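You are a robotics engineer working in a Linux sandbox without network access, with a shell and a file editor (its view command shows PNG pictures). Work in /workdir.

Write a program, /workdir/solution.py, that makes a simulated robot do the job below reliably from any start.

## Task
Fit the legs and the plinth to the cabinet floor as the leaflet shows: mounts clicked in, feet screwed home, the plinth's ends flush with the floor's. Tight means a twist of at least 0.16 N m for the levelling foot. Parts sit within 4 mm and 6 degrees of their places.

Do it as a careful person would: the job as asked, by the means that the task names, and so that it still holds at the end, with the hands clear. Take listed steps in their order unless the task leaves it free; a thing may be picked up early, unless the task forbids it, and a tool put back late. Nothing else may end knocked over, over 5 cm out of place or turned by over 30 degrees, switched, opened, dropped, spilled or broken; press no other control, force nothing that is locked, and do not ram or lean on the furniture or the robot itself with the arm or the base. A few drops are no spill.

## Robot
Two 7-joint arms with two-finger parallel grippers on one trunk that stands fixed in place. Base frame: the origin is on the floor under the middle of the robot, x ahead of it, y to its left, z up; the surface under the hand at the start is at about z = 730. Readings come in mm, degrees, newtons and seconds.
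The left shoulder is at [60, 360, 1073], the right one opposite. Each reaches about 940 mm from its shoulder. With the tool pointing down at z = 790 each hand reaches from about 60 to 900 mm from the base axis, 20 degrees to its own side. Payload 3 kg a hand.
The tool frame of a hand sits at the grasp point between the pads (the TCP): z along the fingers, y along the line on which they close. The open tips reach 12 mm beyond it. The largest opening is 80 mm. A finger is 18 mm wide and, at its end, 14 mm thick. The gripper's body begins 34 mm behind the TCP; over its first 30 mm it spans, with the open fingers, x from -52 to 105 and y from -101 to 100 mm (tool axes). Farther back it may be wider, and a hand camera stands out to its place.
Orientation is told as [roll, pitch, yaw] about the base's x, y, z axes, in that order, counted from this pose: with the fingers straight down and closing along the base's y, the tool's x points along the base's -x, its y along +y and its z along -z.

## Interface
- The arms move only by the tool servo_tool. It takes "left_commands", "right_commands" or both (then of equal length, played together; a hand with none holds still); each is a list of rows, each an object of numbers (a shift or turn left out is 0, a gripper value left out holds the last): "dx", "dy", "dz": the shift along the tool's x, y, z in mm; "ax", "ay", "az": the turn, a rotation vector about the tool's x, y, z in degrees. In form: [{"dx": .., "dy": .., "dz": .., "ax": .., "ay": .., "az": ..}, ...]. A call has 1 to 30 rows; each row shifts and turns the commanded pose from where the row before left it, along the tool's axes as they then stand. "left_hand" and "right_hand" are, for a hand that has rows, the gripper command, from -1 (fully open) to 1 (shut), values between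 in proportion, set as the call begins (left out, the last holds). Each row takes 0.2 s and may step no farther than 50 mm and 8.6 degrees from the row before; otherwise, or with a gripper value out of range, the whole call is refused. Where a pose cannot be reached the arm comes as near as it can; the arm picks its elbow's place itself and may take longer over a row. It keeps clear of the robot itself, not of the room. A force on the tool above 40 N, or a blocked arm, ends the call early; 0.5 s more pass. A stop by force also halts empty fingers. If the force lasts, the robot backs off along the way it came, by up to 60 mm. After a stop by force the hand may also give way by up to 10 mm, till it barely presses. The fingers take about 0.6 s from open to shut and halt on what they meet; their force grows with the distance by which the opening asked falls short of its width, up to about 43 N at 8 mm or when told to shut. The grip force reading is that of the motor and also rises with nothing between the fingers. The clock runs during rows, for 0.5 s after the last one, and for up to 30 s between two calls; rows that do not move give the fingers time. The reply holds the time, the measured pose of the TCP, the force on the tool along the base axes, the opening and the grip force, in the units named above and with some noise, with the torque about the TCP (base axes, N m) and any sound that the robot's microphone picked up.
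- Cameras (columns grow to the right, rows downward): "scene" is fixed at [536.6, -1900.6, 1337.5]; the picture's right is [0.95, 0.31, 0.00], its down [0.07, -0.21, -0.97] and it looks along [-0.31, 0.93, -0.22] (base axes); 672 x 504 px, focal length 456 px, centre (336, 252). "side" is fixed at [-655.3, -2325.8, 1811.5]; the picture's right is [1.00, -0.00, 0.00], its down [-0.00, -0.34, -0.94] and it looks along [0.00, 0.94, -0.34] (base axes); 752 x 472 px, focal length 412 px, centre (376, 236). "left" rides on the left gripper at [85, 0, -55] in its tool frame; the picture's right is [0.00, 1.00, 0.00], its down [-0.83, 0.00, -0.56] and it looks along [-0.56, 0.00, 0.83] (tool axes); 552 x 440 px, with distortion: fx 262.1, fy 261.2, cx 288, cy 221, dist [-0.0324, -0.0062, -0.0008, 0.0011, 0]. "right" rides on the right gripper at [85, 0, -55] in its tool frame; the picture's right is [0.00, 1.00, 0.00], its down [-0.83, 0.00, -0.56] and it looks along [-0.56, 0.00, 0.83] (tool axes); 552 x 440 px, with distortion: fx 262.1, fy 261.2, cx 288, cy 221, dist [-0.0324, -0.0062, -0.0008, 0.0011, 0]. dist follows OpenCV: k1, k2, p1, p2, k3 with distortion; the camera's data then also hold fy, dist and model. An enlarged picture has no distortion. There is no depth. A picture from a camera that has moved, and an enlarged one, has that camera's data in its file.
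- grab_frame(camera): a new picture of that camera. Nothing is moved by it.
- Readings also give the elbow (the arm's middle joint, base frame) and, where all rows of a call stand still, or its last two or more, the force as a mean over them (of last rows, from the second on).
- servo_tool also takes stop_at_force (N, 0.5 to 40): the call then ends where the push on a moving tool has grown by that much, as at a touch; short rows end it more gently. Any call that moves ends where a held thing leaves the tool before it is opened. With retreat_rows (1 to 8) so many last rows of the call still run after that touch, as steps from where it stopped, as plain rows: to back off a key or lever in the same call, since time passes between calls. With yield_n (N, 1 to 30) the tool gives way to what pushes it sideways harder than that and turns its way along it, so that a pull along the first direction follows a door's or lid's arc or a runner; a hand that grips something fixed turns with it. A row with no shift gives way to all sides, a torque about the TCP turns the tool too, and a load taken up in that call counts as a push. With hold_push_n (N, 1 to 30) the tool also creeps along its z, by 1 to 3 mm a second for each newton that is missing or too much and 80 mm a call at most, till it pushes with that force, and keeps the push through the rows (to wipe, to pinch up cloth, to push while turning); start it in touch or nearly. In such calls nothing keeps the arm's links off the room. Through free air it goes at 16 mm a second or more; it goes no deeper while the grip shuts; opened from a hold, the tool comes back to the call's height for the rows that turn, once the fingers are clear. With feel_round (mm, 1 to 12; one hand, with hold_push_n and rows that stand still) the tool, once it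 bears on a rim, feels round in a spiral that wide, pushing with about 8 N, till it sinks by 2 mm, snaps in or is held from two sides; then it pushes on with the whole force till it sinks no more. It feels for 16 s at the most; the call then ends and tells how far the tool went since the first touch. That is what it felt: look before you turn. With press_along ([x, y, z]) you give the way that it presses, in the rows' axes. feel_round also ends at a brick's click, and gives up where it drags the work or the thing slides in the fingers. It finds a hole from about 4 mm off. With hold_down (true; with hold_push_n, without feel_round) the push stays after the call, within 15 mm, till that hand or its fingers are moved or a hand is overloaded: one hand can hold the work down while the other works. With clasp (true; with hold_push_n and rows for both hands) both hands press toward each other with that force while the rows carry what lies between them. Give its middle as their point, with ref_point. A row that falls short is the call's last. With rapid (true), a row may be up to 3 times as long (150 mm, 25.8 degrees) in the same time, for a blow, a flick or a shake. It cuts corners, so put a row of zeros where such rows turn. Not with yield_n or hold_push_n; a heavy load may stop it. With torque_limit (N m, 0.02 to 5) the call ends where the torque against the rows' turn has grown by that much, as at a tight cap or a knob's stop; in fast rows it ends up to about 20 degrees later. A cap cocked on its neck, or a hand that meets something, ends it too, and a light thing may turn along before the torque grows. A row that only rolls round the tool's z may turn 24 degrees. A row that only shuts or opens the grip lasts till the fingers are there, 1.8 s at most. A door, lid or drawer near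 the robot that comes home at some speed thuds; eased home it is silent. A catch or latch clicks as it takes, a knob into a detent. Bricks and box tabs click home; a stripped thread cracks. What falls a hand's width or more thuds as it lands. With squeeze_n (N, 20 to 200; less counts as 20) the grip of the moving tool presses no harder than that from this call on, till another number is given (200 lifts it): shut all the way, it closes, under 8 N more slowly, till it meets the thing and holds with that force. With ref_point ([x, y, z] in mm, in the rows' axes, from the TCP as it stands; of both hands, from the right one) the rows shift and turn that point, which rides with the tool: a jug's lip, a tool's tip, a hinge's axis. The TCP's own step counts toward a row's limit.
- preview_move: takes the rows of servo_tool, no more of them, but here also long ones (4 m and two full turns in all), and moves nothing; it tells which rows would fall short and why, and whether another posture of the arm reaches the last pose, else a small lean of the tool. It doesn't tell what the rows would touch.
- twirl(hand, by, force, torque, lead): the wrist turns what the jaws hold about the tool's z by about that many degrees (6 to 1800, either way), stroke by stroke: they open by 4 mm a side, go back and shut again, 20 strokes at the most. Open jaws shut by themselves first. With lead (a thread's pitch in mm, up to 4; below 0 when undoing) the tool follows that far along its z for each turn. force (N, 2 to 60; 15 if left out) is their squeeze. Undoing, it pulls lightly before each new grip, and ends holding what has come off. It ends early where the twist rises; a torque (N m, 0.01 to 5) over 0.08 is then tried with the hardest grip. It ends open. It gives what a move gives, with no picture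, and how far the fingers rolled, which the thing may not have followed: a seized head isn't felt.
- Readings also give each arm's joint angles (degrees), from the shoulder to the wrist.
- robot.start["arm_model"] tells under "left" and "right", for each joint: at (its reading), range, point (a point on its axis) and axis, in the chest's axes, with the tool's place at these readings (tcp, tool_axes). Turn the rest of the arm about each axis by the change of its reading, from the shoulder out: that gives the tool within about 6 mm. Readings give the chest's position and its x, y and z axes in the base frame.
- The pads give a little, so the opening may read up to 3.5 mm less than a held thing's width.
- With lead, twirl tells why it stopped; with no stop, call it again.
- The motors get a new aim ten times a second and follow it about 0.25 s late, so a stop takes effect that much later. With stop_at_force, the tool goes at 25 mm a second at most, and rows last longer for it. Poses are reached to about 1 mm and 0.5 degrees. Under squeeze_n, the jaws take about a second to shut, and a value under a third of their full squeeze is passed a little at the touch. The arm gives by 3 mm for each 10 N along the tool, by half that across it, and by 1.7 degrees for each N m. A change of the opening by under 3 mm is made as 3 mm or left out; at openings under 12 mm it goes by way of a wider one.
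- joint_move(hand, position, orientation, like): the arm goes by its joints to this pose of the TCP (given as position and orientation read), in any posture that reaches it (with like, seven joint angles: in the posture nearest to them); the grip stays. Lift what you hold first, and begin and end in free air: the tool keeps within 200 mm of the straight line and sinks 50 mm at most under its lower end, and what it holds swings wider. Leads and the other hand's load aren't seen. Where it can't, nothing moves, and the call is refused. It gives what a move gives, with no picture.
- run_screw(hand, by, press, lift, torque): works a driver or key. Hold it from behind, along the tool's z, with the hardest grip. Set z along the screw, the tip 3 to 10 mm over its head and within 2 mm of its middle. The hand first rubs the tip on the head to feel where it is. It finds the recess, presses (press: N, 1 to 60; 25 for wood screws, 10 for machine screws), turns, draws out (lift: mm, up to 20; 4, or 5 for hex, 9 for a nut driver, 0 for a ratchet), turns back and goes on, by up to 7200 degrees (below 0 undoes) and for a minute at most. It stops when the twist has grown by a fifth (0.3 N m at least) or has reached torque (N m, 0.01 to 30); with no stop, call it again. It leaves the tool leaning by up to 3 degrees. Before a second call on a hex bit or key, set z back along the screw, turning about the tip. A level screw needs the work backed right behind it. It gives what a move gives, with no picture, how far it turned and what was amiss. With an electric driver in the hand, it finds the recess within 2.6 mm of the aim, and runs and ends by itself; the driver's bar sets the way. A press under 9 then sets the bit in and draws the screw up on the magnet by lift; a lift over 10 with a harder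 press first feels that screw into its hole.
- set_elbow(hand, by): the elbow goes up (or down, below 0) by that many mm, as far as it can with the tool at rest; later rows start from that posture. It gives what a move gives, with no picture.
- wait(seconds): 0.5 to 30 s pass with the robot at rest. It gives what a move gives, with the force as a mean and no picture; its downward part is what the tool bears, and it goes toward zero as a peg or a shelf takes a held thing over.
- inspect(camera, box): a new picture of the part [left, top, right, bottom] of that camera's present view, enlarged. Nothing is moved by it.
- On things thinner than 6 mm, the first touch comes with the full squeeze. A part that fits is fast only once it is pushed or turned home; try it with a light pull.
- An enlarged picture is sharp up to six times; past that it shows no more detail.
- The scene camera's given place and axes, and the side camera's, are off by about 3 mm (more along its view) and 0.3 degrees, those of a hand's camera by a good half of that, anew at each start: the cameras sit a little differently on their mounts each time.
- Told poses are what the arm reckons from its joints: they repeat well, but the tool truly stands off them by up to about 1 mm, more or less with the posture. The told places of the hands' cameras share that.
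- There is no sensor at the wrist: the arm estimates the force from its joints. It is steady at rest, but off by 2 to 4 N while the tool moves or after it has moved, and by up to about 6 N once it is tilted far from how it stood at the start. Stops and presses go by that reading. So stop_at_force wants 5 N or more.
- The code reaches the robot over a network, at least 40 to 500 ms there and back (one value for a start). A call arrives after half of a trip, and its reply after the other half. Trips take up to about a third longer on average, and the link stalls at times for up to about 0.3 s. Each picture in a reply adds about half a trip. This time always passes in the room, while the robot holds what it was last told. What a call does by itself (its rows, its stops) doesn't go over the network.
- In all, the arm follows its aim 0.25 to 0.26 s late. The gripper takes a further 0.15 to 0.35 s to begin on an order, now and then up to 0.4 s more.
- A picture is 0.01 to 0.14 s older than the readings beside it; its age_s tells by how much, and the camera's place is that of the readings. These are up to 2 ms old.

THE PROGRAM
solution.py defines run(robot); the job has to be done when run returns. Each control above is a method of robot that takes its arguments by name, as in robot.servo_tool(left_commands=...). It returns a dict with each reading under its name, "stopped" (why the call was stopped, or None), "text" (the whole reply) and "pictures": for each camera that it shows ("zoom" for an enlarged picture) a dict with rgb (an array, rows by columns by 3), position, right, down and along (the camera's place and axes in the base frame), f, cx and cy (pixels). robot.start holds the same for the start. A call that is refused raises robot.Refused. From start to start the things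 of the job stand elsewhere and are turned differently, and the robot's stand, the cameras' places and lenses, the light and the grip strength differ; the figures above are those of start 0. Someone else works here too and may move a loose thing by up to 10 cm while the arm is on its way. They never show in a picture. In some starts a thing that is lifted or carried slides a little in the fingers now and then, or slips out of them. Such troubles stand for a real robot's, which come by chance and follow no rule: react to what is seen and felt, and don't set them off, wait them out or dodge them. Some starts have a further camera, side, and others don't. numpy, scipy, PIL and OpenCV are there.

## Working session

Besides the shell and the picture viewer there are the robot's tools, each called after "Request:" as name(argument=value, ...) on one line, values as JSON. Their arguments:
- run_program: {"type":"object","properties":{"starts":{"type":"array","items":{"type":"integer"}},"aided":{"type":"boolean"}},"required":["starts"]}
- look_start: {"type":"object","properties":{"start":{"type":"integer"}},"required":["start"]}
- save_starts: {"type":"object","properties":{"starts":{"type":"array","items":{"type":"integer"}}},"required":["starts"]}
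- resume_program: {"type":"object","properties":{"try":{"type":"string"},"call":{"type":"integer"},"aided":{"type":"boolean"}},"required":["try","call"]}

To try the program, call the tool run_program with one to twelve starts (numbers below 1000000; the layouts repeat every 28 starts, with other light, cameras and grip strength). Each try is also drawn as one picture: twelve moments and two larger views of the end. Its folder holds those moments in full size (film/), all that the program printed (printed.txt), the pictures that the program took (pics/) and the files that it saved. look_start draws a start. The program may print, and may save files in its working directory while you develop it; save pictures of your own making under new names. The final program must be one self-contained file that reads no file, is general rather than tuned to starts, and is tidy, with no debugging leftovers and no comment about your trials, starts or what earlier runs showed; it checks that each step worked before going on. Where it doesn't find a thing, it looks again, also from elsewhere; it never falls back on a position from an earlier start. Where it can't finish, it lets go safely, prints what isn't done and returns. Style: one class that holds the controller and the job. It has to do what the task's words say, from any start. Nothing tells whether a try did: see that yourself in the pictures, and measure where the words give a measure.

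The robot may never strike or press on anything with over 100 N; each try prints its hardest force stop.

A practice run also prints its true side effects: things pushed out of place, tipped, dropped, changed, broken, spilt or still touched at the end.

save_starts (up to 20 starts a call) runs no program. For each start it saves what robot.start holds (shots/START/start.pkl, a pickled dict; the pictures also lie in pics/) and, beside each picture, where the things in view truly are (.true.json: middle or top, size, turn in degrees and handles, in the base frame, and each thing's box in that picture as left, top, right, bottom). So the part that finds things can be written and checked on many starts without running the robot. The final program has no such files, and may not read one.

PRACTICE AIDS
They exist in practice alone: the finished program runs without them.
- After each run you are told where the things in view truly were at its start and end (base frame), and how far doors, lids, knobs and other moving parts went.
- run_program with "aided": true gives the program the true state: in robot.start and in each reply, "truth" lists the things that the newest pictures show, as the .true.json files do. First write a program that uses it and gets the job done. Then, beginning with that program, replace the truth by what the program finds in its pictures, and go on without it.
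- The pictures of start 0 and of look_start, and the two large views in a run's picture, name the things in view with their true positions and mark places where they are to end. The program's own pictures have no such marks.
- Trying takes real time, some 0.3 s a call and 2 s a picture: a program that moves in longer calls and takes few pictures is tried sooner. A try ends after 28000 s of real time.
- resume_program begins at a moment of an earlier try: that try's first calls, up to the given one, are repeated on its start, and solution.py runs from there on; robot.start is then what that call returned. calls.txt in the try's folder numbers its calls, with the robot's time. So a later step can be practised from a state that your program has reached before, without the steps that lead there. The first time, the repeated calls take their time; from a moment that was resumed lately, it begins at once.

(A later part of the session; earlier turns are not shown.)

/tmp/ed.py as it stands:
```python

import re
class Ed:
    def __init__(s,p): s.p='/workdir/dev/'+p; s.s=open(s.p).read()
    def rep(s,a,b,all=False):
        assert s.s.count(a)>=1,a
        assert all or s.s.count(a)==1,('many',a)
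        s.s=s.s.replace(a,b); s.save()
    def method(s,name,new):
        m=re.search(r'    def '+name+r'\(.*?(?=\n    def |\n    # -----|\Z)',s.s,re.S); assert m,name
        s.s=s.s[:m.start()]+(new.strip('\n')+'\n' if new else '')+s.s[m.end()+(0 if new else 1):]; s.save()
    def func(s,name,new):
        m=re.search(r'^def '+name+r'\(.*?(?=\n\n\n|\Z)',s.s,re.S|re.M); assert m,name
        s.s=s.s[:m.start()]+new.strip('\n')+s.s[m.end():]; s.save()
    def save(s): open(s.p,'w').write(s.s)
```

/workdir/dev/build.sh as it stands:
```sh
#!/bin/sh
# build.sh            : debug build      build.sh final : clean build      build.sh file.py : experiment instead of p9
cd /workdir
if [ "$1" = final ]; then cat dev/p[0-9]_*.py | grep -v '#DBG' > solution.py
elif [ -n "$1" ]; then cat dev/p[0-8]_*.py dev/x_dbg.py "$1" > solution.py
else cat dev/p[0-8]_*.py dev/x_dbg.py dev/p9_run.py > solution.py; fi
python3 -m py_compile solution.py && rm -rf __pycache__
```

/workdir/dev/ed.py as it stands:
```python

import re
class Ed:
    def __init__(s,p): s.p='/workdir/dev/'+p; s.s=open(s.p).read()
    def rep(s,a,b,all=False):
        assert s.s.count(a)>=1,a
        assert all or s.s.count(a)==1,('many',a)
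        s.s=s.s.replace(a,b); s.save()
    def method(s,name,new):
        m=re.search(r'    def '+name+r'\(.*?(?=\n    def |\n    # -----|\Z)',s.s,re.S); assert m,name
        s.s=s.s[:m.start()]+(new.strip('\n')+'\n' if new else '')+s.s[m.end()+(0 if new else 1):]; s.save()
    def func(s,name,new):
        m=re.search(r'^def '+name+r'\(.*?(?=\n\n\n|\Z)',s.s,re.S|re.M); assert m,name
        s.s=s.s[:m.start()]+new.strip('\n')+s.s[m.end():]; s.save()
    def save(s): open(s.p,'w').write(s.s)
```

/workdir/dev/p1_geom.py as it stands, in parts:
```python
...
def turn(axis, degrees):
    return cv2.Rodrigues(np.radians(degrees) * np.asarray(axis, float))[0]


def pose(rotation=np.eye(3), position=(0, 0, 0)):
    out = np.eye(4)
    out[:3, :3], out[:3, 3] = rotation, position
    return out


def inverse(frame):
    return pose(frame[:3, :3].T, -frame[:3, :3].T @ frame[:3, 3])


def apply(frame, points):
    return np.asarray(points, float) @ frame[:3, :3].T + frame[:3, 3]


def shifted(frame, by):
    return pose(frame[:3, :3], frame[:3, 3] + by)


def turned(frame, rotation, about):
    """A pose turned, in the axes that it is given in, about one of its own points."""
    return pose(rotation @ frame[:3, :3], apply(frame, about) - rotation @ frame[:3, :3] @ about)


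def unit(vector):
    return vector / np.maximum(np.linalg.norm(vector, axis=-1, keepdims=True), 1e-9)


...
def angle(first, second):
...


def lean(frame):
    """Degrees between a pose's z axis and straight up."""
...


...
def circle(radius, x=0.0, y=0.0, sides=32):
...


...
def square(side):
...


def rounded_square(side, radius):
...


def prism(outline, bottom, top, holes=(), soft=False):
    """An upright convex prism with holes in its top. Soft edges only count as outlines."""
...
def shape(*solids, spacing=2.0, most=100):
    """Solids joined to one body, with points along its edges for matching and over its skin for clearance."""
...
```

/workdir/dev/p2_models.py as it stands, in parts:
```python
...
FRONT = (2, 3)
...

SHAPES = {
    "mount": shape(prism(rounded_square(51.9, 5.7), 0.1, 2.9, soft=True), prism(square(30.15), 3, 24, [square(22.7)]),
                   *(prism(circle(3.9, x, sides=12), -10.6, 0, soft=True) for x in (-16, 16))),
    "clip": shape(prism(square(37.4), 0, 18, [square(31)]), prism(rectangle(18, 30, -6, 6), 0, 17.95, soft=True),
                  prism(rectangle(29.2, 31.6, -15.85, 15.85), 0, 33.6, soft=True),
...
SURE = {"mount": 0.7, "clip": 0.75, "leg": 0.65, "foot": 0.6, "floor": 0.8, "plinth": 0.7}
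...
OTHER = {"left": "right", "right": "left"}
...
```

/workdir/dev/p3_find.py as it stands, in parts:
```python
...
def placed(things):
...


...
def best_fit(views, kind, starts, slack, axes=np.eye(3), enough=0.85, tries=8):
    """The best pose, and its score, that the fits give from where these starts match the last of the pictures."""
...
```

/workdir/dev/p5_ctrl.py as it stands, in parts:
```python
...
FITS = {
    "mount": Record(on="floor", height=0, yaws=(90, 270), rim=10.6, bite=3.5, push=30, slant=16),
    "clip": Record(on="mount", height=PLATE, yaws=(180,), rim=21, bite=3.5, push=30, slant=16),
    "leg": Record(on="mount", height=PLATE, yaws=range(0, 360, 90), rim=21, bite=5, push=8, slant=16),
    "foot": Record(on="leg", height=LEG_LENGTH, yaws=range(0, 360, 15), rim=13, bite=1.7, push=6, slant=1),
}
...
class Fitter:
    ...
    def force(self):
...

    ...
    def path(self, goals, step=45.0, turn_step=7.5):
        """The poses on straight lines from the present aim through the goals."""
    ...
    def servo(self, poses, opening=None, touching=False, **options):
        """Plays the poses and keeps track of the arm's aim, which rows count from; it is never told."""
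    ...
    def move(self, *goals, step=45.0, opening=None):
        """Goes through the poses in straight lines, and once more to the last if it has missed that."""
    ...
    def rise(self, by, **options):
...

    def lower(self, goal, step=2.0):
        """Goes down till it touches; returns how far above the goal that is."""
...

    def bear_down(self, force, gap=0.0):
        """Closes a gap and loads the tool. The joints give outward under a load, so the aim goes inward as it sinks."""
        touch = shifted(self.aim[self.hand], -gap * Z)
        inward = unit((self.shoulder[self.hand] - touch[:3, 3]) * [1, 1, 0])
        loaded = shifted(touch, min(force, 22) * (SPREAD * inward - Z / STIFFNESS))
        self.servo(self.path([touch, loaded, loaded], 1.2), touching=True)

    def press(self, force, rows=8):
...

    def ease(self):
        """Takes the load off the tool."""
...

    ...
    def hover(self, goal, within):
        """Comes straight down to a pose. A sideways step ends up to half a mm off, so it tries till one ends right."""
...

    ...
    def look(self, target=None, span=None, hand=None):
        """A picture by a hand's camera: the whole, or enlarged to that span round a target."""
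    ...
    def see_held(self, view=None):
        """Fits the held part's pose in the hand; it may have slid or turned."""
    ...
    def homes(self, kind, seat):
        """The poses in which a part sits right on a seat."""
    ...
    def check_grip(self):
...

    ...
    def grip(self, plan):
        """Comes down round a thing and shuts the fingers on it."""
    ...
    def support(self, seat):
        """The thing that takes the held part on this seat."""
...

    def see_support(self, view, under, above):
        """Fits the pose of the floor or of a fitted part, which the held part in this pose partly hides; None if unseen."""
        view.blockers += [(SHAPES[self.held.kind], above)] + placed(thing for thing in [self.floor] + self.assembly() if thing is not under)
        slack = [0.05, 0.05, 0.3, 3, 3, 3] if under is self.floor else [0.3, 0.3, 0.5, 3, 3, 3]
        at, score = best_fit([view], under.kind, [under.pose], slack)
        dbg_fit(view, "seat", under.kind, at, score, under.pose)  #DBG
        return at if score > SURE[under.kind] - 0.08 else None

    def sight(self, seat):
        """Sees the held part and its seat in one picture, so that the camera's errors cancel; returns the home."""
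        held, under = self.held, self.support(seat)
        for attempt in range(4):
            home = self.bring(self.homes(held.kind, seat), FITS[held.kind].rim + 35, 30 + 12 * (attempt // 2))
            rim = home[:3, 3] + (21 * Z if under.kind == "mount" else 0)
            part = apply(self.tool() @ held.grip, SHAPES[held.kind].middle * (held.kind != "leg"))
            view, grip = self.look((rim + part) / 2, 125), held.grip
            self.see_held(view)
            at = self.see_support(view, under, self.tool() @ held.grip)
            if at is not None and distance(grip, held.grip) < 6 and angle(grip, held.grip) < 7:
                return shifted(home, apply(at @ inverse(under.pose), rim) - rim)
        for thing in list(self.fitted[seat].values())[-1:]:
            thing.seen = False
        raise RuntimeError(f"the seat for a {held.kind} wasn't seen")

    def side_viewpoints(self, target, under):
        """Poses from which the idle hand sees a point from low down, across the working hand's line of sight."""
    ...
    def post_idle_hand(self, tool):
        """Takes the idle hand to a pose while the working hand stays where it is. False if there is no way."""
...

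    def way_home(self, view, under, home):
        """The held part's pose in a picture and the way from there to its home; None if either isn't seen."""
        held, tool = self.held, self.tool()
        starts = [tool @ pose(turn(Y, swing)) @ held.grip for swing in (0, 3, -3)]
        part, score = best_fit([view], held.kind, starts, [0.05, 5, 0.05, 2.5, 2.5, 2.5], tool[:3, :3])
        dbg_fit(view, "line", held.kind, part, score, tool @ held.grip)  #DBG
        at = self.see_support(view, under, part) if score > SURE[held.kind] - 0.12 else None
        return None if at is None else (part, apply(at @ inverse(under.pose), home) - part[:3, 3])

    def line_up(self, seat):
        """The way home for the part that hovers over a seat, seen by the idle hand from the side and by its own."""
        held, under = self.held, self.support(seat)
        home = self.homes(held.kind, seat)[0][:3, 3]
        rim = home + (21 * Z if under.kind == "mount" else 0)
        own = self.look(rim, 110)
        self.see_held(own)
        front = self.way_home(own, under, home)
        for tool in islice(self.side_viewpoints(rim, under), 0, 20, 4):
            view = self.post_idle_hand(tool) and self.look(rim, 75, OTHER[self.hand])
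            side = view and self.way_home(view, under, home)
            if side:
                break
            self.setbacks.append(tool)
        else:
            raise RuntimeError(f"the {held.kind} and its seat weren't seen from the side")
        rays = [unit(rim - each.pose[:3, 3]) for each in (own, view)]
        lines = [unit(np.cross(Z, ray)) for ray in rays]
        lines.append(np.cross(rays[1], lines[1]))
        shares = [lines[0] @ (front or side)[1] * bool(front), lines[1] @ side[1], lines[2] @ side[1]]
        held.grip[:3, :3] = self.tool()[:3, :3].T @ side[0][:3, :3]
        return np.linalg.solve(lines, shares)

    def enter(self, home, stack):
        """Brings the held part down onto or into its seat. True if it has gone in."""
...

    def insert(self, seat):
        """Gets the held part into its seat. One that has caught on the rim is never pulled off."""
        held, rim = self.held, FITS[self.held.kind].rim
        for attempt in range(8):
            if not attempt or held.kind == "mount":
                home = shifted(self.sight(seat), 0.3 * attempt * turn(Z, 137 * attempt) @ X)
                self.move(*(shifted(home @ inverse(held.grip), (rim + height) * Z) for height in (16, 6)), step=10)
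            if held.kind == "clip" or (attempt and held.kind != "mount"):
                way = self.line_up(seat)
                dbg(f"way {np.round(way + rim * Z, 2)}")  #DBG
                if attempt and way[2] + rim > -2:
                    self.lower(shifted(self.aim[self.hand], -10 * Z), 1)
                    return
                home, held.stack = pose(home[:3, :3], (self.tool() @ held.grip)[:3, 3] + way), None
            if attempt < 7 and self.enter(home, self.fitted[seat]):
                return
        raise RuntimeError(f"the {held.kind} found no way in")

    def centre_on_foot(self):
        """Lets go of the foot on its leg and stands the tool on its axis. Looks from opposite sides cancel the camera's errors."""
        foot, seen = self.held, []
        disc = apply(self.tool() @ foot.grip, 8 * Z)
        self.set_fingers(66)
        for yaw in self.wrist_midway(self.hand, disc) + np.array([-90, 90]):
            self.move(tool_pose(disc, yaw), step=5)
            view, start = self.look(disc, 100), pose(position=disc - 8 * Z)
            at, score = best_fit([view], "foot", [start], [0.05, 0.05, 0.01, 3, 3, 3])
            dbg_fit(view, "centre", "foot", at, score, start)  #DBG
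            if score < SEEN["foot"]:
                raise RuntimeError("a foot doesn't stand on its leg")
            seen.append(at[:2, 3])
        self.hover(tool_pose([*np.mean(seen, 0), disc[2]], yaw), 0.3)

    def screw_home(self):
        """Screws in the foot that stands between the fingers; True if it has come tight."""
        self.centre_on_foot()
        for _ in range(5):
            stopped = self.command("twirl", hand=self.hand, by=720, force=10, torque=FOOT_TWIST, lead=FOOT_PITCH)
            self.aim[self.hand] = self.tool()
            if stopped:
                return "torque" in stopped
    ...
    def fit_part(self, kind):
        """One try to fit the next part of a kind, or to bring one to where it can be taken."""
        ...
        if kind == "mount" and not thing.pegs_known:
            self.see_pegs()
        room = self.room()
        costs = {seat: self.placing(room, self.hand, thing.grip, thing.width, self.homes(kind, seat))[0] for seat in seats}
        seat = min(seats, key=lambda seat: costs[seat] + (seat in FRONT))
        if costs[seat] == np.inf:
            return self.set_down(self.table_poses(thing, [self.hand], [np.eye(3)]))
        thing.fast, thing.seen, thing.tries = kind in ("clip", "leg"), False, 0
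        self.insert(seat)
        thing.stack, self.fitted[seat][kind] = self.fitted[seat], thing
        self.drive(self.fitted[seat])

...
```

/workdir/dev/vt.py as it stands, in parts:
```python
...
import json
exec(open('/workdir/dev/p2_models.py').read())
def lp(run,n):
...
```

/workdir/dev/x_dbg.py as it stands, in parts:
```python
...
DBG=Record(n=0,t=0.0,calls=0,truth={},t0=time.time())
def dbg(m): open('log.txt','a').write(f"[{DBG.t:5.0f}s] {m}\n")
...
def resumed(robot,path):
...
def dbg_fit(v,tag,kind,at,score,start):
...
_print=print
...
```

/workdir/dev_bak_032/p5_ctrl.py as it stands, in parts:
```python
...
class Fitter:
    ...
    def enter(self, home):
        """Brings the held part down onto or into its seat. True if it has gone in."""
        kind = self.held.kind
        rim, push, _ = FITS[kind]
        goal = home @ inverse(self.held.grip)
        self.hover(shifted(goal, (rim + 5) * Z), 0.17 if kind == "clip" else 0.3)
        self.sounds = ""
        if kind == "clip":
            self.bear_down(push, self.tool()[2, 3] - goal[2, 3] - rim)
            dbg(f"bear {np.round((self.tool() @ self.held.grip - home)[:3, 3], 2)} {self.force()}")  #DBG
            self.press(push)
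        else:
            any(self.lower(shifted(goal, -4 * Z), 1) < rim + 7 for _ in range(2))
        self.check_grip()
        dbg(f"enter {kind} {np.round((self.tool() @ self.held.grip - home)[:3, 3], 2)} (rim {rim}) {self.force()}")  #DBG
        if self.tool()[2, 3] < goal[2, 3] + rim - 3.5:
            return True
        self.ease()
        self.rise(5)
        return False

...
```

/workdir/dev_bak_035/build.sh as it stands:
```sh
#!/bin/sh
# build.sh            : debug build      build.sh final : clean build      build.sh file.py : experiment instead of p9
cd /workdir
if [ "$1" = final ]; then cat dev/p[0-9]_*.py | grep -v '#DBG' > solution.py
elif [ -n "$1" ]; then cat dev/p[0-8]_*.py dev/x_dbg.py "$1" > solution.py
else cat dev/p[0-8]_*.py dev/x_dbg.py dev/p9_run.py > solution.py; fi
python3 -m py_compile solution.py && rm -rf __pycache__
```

```bash
cd /workdir
python3 - <<'E'
import sys; sys.path.insert(0,'/workdir/dev')
from ed import Ed
m=Ed('p2_models.py')
m.rep('''SHAPES = {
    "mount": shape(prism(rounded_square(51.9, 5.7), 0.1, 2.9, soft=True), prism(square(30.15), 3, 24, [square(22.7)]),
                   *(prism(circle(3.9, x, sides=12), -10.6, 0, soft=True) for x in (-16, 16))),
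''','''SOCKET = prism(rounded_square(51.9, 5.7), 0.1, 2.9, soft=True), prism(square(30.15), 3, 24, [square(22.7)])
SHAPES = {
    "mount": shape(*SOCKET, *(prism(circle(3.9, x, sides=12), -10.6, 0, soft=True) for x in (-16, 16))),
    "seated mount": shape(*SOCKET),
''')
c=Ed('p5_ctrl.py')
c.method('see_support','''    def see_support(self, view, seat, above):
        """Fits the pose of what takes the held part, which in this pose partly hides it; None if it isn't seen."""
        under, stack = self.support(seat), self.fitted[seat]
        view.blockers += [(SHAPES[self.held.kind], above)]
        view.blockers += placed(thing for other in self.fitted if other is not stack for thing in other.values())
        view.blockers += [(SHAPES["clip"], shifted(self.homes("clip", seat)[0], -2 * Z))] * ("clip" in stack)
        slack = [0.05, 0.05, 0.3, 3, 3, 3] if under is self.floor else [0.3, 0.3, 0.5, 3, 3, 3]
        at, score = best_fit([view], "seated mount" if under.kind == "mount" else under.kind, [under.pose], slack)
        dbg_fit(view, "seat", "seated mount" if under.kind == "mount" else under.kind, at, score, under.pose)  #DBG
        return at if score > SURE[under.kind] - 0.08 else None
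''')
c.rep('at = self.see_support(view, under, self.tool() @ held.grip)','at = self.see_support(view, seat, self.tool() @ held.grip)')
c.method('way_home','''    def way_home(self, view, seat):
        """The held part's pose in a picture and the way from there to its home; None if either isn't seen."""
        held, tool = self.held, self.tool()
        starts = [tool @ pose(turn(Y, swing)) @ held.grip for swing in (0, 3, -3)]
        part, score = best_fit([view], held.kind, starts, [0.05, 5, 0.05, 2.5, 2.5, 2.5], tool[:3, :3])
        dbg_fit(view, "line", held.kind, part, score, tool @ held.grip)  #DBG
        at = self.see_support(view, seat, part) if score > SURE[held.kind] - 0.12 else None
        if at is None:
            return None
        return part, (at @ inverse(self.support(seat).pose) @ self.homes(held.kind, seat)[0] - part)[:3, 3]
''')
c.method('line_up','''    def line_up(self, seat):
        """The way from the held part to the rim of its seat, as its own hand and, from the side, the idle one see it."""
        held, under = self.held, self.support(seat)
        rim = self.homes(held.kind, seat)[0][:3, 3] + (21 * Z if under.kind == "mount" else 0)
        own = self.look(rim, 110)
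        self.see_held(own)
        front = self.way_home(own, seat)
        for tool in islice(self.side_viewpoints(rim, under), 0, 20, 4):
            view = self.post_idle_hand(tool) and self.look(rim, 75, OTHER[self.hand])
            side = view and self.way_home(view, seat)
            if side:
                break
            self.setbacks.append(tool)
        else:
            raise RuntimeError(f"the {held.kind} and its seat weren't seen from the side")
        rays = [unit(rim - each.pose[:3, 3]) for each in (own, view)]
        lines = [unit(np.cross(Z, ray)) for ray in rays]
        lines.append(np.cross(rays[1], lines[1]))
        shares = [lines[0] @ (front or side)[1] * bool(front), lines[1] @ side[1], lines[2] @ side[1]]
        held.grip[:3, :3] = self.tool()[:3, :3].T @ side[0][:3, :3]
        way = np.linalg.solve(lines, shares) + FITS[held.kind].rim * Z
        dbg(f"way {np.round(way, 2).tolist()} {'' if front else 'NO FRONT'} lean {lean(side[0]):.1f}")  #DBG
        return way
''')
c.method('enter','''    def gone_in(self):
        """Whether the held part, on which the hand bears, has sunk into its seat, even if it has slid in the fingers."""
        held, fit = self.held, FITS[self.held.kind]
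        self.check_grip()
        dbg(f"enter {held.kind} {np.round((self.tool() @ held.grip - held.pose)[:3, 3], 2).tolist()} (rim {fit.rim}) {self.force()}")  #DBG
        for again in (False, True):
            if again:
                self.ease()
                self.see_held()
            if (self.tool() @ held.grip - held.pose)[2, 3] < fit.rim - fit.bite * (1 if again else 2):
                return True
        return False

    def approach(self, seat, aside=0 * X):
        """Takes the held part to just above its seat; its pose then stands for its home."""
        held = self.held
        held.pose = shifted(self.sight(seat), aside)
        self.move(*(shifted(held.pose @ inverse(held.grip), (FITS[held.kind].rim + height) * Z) for height in (16, 5)), step=10)
''')
c.method('insert','''    def insert(self, seat):
        """Gets the held mount, leg or foot into its seat. A foot that has caught its thread is never pulled off."""
        held, rim = self.held, FITS[self.held.kind].rim
        for attempt in range(8):
            if not attempt or held.kind == "mount":
                self.approach(seat, 0.3 * attempt * turn(Z, 137 * attempt) @ X)
            else:
                way = self.line_up(seat)
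                if way[2] > -2:
                    self.lower(shifted(self.aim[self.hand], -10 * Z), 1)
                    return
                held.pose, held.stack = pose(held.pose[:3, :3], (self.tool() @ held.grip)[:3, 3] + way - rim * Z), None
            if attempt < 7:
                goal = held.pose @ inverse(held.grip)
                self.hover(shifted(goal, (rim + 5) * Z), 0.17 if held.kind == "leg" else 0.3)
                held.stack, self.sounds = self.fitted[seat] if held.kind == "foot" else None, ""
                any(self.lower(shifted(goal, -4 * Z), 1) < rim + 1.5 for _ in range(2))
                if self.gone_in():
                    return
                self.rise(5)
        raise RuntimeError(f"the {held.kind} found no way in")

    def lever_off(self, side):
        """Frees a clip that has caught on its mount's rim, without a pull on the mount: it is rolled over one side."""
        clip, across = self.held, self.floor.pose[:3, 1]
        start = shifted(pose(self.aim[self.hand][:3, :3], self.tool()[:3, 3]), -3 * Z)
        pivot = apply(inverse(start), (start @ clip.grip)[:3, 3] + 15 * side * across)
        rolled = turned(start, turn(np.cross(Z, across), (9 + lean(start @ clip.grip)) * side), pivot)
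        self.servo(self.path([start, rolled, shifted(rolled, 7 * Z), shifted(start, 9 * Z)], 1.5, 0.9), touching=True)

    def slip_on(self, seat):
        """Gets the held clip onto its mount. It catches wherever it first touches, so it is centred by sight before."""
        clip, fit, centres, misses = self.held, FITS["clip"], [], 0
        for _ in range(30):
            way = self.line_up(seat)
            off, caught = np.abs(way[:2]).max(), way[2] > -1.5
            clip.stack = self.fitted[seat] if caught else None
            if not caught:
                centres.append((self.tool() @ clip.grip)[:3, 3] + way - fit.rim * Z)
                clip.pose = pose(clip.pose[:3, :3], np.mean(centres, 0))
            on_rim = shifted(clip.pose @ inverse(clip.grip), fit.rim * Z)
            if not caught and (off > 0.13 + 0.02 * len(centres) or angle(on_rim, self.tool()) > 1):
                self.hover(shifted(on_rim, 4 * Z), 0.2)
            elif self.tool()[2, 3] > on_rim[2, 3] + 1.5:
                clip.stack = self.fitted[seat]
                touch = shifted(self.aim[self.hand], (on_rim[2, 3] - self.tool()[2, 3] - 2) * Z)
                self.servo(self.path([touch], 1.2), touching=True)
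            else:
                if off < 0.32 + 0.03 * misses or way[2] > fit.bite:
                    self.bear_down(fit.push)
                    self.press(fit.push, 12)
                    if self.gone_in():
                        return
                self.lever_off(np.copysign(1, way @ self.floor.pose[:3, 1]))
                centres, misses = [], misses + 1
        raise RuntimeError("the clip found no way onto its mount")
''')
c.rep('''        self.insert(seat)
        thing.stack''','''        if kind == "clip":
            self.approach(seat)
            self.slip_on(seat)
        else:
            self.insert(seat)
        thing.stack''')
c.rep('''    def bear_down(self, force, gap=0.0):
        """Closes a gap and loads the tool. The joints give outward under a load, so the aim goes inward as it sinks."""
        touch = shifted(self.aim[self.hand], -gap * Z)
''','''    def bear_down(self, force):
        """Loads the tool. The joints give outward under a load, so the aim goes inward as it sinks."""
        touch = self.aim[self.hand]
''')
c.rep('''self.servo(self.path([touch, loaded, loaded], 1.2), touching=True)''','''self.servo(self.path([loaded, loaded], 1.2), touching=True)''')
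E
cat > dev/e15.py <<'E'

class T(Fitter):
    BIAS = [np.array(b) for b in ([0.75, 0, 0], [0.55, 0, 0], [0, 0.6, 0], [-0.55, 0, 0], [0, -0.6, 0], [0.4, 0, 0], [0.3, 0, 0], [0, 0, 0], [0, 0, 0])]
    k = 0
    def line_up(self, seat):
        w = super().line_up(seat)
        _print('way', np.round(w, 2).tolist(), 'lean', round(lean(self.tool() @ self.held.grip), 1), 'bias', self.BIAS[self.k][:2].tolist(), self.force().tolist())
        return w + self.BIAS[self.k]
    def lever_off(self, side):
        super().lever_off(side); self.k = min(self.k + 1, 8); _print('lever', side, self.sounds)
    def gone_in(self):
        r = super().gone_in(); _print('gone in', r, np.round((self.tool() @ self.held.grip - self.held.pose)[:3, 3], 1)); return r

def run(robot):
    f = resumed(robot, '/workdir/runs/035_start11/state_0358.9.pkl'); f.__class__ = T
    try: f.fit_part("clip")
    except RuntimeError as e: _print(e)
E
dev/build.sh dev/e15.py
```

```text
(no output)
```

Request:
resume_program(try="035_start11", call=203, aided=true)

```text
start 11: the program crashed; ended at 432 s after 51 calls; force stops 1, the hardest at 40 N; side effects: lg clip2 is still touched; picture: runs/040_start11/film.png
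truly, at the start (base frame, mm): cabinet leg middle [782.0, -443.0, 769.0], turned -28.0 degrees; cabinet leg middle [369.0, -227.0, 769.0], turned 16.0 degrees; cabinet leg middle [432.0, -121.0, 769.0], turned -119.0 degrees; cabinet leg middle [889.0, -284.0, 769.0], turned -149.0 degrees; plinth clip middle [495.0, 366.0, 747.0], turned 61.0 degrees; plinth clip middle [446.0, 252.0, 747.0], turned 59.0 degrees; plinth board middle [714.0, 23.0, 778.0], turned -90.0 degrees; leg mount middle [607.0, 444.0, 747.0], turned 109.0 degrees; levelling foot middle [393.0, 40.0, 744.0], turned 52.0 degrees; leg mount middle [536.0, 241.0, 747.0], turned -152.0 degrees; levelling foot middle [551.0, -423.0, 744.0], turned 94.0 degrees; leg mount middle [729.0, 328.0, 754.0], turned -90.0 degrees; levelling foot middle [694.0, -393.0, 744.0], turned 168.0 degrees; leg mount middle [310.0, 227.0, 747.0], turned 116.0 degrees; levelling foot middle [870.0, -39.0, 744.0], turned -117.0 degrees; leg board middle [611.0, -275.0, 740.0], turned -90.0 degrees
truly, at the end (base frame, mm): cabinet leg middle [782.0, -443.0, 769.0], turned -28.0 degrees; cabinet leg middle [369.0, -227.0, 769.0], turned 16.0 degrees; cabinet leg middle [432.0, -121.0, 769.0], turned -119.0 degrees; cabinet leg middle [889.0, -284.0, 769.0], turned -149.0 degrees; plinth clip middle [533.0, -112.0, 776.0], turned -90.0 degrees; plinth clip middle [536.0, 112.0, 797.0], turned -90.0 degrees; plinth board middle [714.0, 23.0, 778.0], turned -90.0 degrees; leg mount middle [546.0, 112.0, 763.0], turned 90.0 degrees; levelling foot middle [393.0, 40.0, 744.0], turned 52.0 degrees; leg mount middle [641.0, -112.0, 763.0], turned 90.0 degrees; levelling foot middle [551.0, -423.0, 744.0], turned 94.0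 degrees; leg mount middle [641.0, 112.0, 763.0], turned -90.0 degrees; levelling foot middle [694.0, -393.0, 744.0], turned 168.0 degrees; leg mount middle [546.0, -112.0, 763.0], turned -90.0 degrees; levelling foot middle [870.0, -39.0, 744.0], turned -117.0 degrees; cabinet floor middle [586.0, 0.0, 747.0], turned -90.0 degrees
way [1.36, -0.74, -3.04] lean 0.2 bias [0.75, 0.0] [0.4, -0.2, -0.5]
way [-0.56, 0.16, -4.13] lean 0.2 bias [0.75, 0.0] [0.5, -0.2, -0.3]
way [-0.86, 0.17, -4.77] lean 0.2 bias [0.75, 0.0] [0.3, -0.2, 0.0]
way [-1.4, 0.92, 0.01] lean 0.1 bias [0.75, 0.0] [-1.9, 0.1, 5.6]
lever 1.0 
way [-1.34, 1.19, -6.1] lean 0.1 bias [0.55, 0.0] [-0.9, 0.1, 0.1]
way [-0.54, 0.04, -4.03] lean 0.1 bias [0.55, 0.0] [0.4, 0.1, -0.2]
way [-0.75, 0.35, -0.07] lean 0.0 bias [0.55, 0.0] [-1.7, 1.1, 3.4]
gone in False [-0.2 -0.7 19. ]
Traceback (most recent call last):
  File "solution.py", line 2013, in run
    try: f.fit_part("clip")
         ~~~~~~~~~~^^^^^^^^
  File "solution.py", line 1762, in fit_part
    self.slip_on(seat)
    ~~~~~~~~~~~~^^^^^^
  File "solution.py", line 1647, in slip_on
    self.lever_off(np.copysign(1, way @ self.floor.pose[:3, 1]))
    ~~~~~~~~~~~~~~^^^^^^^^^^^^^^^^^^^^^^^^^^^^^^^^^^^^^^^^^^^^^^
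  File "solution.py", line 2007, in lever_off
    super().lever_off(side); self.k = min(self.k + 1, 8); _print('lever', side, self.sounds)
    ~~~~~~~~~~~~~~~~~^^^^^^
  File "solution.py", line 1622, in lever_off
    self.servo(self.path([start, rolled, shifted(rolled, 7 * Z), shifted(start, 9 * Z)], 1.5, 0.9), touching=True)
    ~~~~~~~~~~^^^^^^^^^^^^^^^^^^^^^^^^^^^^^^^^^^^^^^^^^^^^^^^^^^^^^^^^^^^^^^^^^^^^^^^^^^^^^^^^^^^^^^^^^^^^^^^^^^^^
  File "solution.py", line 915, in servo
    stopped = self.command("servo_tool", **self.rows(poses), **options)
  File "solution.py", line 858, in command
    self.reading = getattr(self.robot, name)(**arguments)
                   ~~~~~~~~~~~~~~~~~~~~~~~~~^^^^^^^^^^^^^
Refused: the rows must be a list of 1 to 30 entries
```

```bash
cd /workdir; python3 - <<'E'
import sys; sys.path.insert(0,'/workdir/dev')
from ed import Ed
c=Ed('p5_ctrl.py')
c.rep('''        self.servo(self.path([start, rolled, shifted(rolled, 7 * Z), shifted(start, 9 * Z)], 1.5, 0.9), touching=True)
''','''        for goal in (start, rolled, shifted(rolled, 7 * Z), shifted(start, 9 * Z)):
            self.servo(self.path([goal], 1.5, 1), touching=True)
''')
E
cat > dev/e15.py <<'E'

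class T(Fitter):
    def line_up(self, seat):
        w = super().line_up(seat)
        _print('way', np.round(w, 2).tolist(), 'tool', self.reading[self.hand + '_position'], self.force().tolist())
        return w
    def slip_on(self, seat):
        clip = self.held
        for trial in range(6):
            centres = []
            for _ in range(8):
                way = self.line_up(seat)
                if way[2] > -1.5: _print('STILL CAUGHT'); return
                centres.append((self.tool() @ clip.grip)[:3, 3] + way - 21 * Z)
                clip.pose = pose(clip.pose[:3, :3], np.mean(centres, 0)); on_rim = shifted(clip.pose @ inverse(clip.grip), 21 * Z)
                if np.abs(way[:2]).max() < 0.2: break
                self.hover(shifted(on_rim, 4 * Z), 0.2)
            dz = on_rim[2, 3] - self.tool()[2, 3]
            if trial % 2:
                self.servo(self.path([shifted(self.aim[self.hand], (dz + 1) * Z)], 1.2), touching=True); self.line_up(seat)
                self.servo(self.path([shifted(self.aim[self.hand], -2.5 * Z)], 0.3), touching=True)
            else:
                self.servo(self.path([shifted(self.aim[self.hand], (dz - 1.5) * Z)], 1.2), touching=True)
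            _print('touch', 'slow' if trial % 2 else 'fast'); way = self.line_up(seat)
            self.lever_off(np.copysign(1, way @ self.floor.pose[:3, 1])); _print('lever', self.sounds)
        raise RuntimeError('end')

def run(robot):
    f = resumed(robot, '/workdir/runs/035_start11/state_0358.9.pkl'); f.__class__ = T
    try: f.fit_part("clip")
    except RuntimeError as e: _print(e)
E
dev/build.sh dev/e15.py
```

```text
(no output)
```

Request:
resume_program(try="035_start11", call=203, aided=true)

```text
start 11: the program ran to its end; ended at 638 s after 227 calls; force stops 0; side effects: lg clip2 is still touched; picture: runs/041_start11/film.png
truly, at the start (base frame, mm): cabinet leg middle [782.0, -443.0, 769.0], turned -28.0 degrees; cabinet leg middle [369.0, -227.0, 769.0], turned 16.0 degrees; cabinet leg middle [432.0, -121.0, 769.0], turned -119.0 degrees; cabinet leg middle [889.0, -284.0, 769.0], turned -149.0 degrees; plinth clip middle [495.0, 366.0, 747.0], turned 61.0 degrees; plinth clip middle [446.0, 252.0, 747.0], turned 59.0 degrees; plinth board middle [714.0, 23.0, 778.0], turned -90.0 degrees; leg mount middle [607.0, 444.0, 747.0], turned 109.0 degrees; levelling foot middle [393.0, 40.0, 744.0], turned 52.0 degrees; leg mount middle [536.0, 241.0, 747.0], turned -152.0 degrees; levelling foot middle [551.0, -423.0, 744.0], turned 94.0 degrees; leg mount middle [729.0, 328.0, 754.0], turned -90.0 degrees; levelling foot middle [694.0, -393.0, 744.0], turned 168.0 degrees; leg mount middle [310.0, 227.0, 747.0], turned 116.0 degrees; levelling foot middle [870.0, -39.0, 744.0], turned -117.0 degrees; leg board middle [611.0, -275.0, 740.0], turned -90.0 degrees
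truly, at the end (base frame, mm): cabinet leg middle [782.0, -443.0, 769.0], turned -28.0 degrees; cabinet leg middle [369.0, -227.0, 769.0], turned 16.0 degrees; cabinet leg middle [432.0, -121.0, 769.0], turned -119.0 degrees; cabinet leg middle [889.0, -284.0, 769.0], turned -149.0 degrees; plinth clip middle [533.0, -112.0, 776.0], turned -90.0 degrees; plinth clip middle [534.0, 112.0, 803.0], turned -90.0 degrees; plinth board middle [714.0, 23.0, 778.0], turned -90.0 degrees; leg mount middle [546.0, 112.0, 763.0], turned 90.0 degrees; levelling foot middle [393.0, 40.0, 744.0], turned 52.0 degrees; leg mount middle [641.0, -112.0, 763.0], turned 90.0 degrees; levelling foot middle [551.0, -423.0, 744.0], turned 94.0 degrees; leg mount middle [641.0, 112.0, 763.0], turned -90.0 degrees; levelling foot middle [694.0, -393.0, 744.0], turned 168.0 degrees; leg mount middle [546.0, -112.0, 763.0], turned -90.0 degrees; levelling foot middle [870.0, -39.0, 744.0], turned -117.0 degrees; cabinet floor middle [586.0, 0.0, 747.0], turned -90.0 degrees
way [1.37, -0.74, -3.23] tool [545.2, 112.2, 798.7] [-0.3, -0.7, 0.0]
way [0.31, 0.7, -4.06] tool [546.6, 111.3, 799.4] [-0.7, -1.4, -0.7]
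way [0.27, 0.26, -4.42] tool [546.7, 111.9, 799.6] [-0.6, -0.5, -0.1]
way [-0.1, 0.11, -4.25] tool [547.0, 112.1, 799.5] [-0.3, -0.7, 0.6]
touch fast
way [-0.59, 0.29, -0.07] tool [547.3, 111.9, 795.4] [-1.1, 0.3, 3.0]
lever 
way [-0.95, -0.27, -5.82] tool [547.7, 112.5, 801.1] [-1.0, -0.6, -0.5]
way [0.08, -0.22, -4.33] tool [546.6, 112.2, 799.7] [-0.5, 0.8, 0.2]
way [-0.06, -0.17, -4.01] tool [546.7, 112.2, 799.4] [0.3, 0.1, 0.1]
way [-0.11, -0.09, -0.92] tool [546.9, 112.1, 796.0] [1.0, 1.0, -0.6]
touch slow
way [-0.04, 0.25, -0.02] tool [546.6, 111.9, 795.2] [-0.2, 0.4, 2.3]
lever 
way [0.24, 0.24, -5.96] tool [546.6, 112.2, 801.3] [-0.6, -0.1, -1.5]
way [-0.15, -0.34, -3.78] tool [547.0, 112.6, 799.0] [-0.3, -0.2, 0.2]
way [-0.36, 0.07, -4.59] tool [547.2, 112.1, 799.9] [-0.4, 0.4, 0.6]
way [-0.26, 0.22, -4.27] tool [547.0, 112.1, 799.6] [0.6, 0.6, -0.4]
way [-0.13, -0.11, -4.41] tool [546.9, 112.4, 799.8] [0.3, 0.1, 0.4]
touch fast
way [-0.45, 0.28, -0.15] tool [547.0, 111.8, 795.5] [-2.7, -0.1, 3.4]
lever 
way [0.1, 0.49, -6.35] tool [546.7, 111.9, 801.6] [-0.4, -0.5, 0.3]
way [-0.34, 0.23, -4.25] tool [546.7, 112.4, 799.4] [-0.1, -0.2, -0.7]
way [0.48, -0.35, -3.83] tool [546.2, 112.6, 799.6] [0.1, -0.2, 0.6]
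way [-0.05, -0.37, -4.22] tool [546.8, 112.7, 799.6] [-0.7, -0.2, 0.2]
way [-0.04, 0.18, -4.35] tool [546.9, 112.3, 799.7] [-0.1, 0.4, 0.3]
way [-0.07, 0.32, -1.59] tool [546.8, 112.1, 796.7] [-0.8, -0.3, -0.5]
touch slow
way [-0.13, 0.25, -0.06] tool [546.8, 112.2, 795.3] [-1.1, 0.9, 2.0]
lever 
way [-0.31, -0.08, -6.03] tool [546.7, 112.3, 801.6] [-1.1, 1.6, 0.3]
way [0.2, 0.23, -4.39] tool [546.3, 112.2, 799.6] [-0.7, 0.3, -0.2]
way [-0.15, 0.32, -4.01] tool [546.6, 112.0, 799.4] [-0.2, 1.3, 1.3]
way [0.22, 0.12, -4.03] tool [546.3, 112.2, 799.4] [-0.2, 0.8, 0.0]
way [-0.23, -0.05, -4.0] tool [546.8, 112.2, 799.4] [-0.1, 0.6, 1.0]
way [-0.15, -0.1, -3.68] tool [546.6, 112.3, 799.2] [-0.6, -0.2, 0.7]
touch fast
way [-0.23, 0.14, 0.12] tool [546.6, 112.1, 794.9] [-0.8, -0.3, 4.8]
lever 
way [-0.45, 0.39, -5.71] tool [546.9, 112.0, 800.8] [-0.6, 1.0, -0.6]
way [-0.04, 0.0, -3.63] tool [546.6, 112.5, 798.9] [0.3, 0.0, -0.6]
way [-0.41, 0.53, -1.36] tool [546.9, 111.9, 796.8] [-1.0, -0.9, 0.7]
touch slow
way [-0.42, 0.22, -0.01] tool [547.1, 112.1, 795.4] [-0.9, 0.4, 3.0]
lever 
end
```

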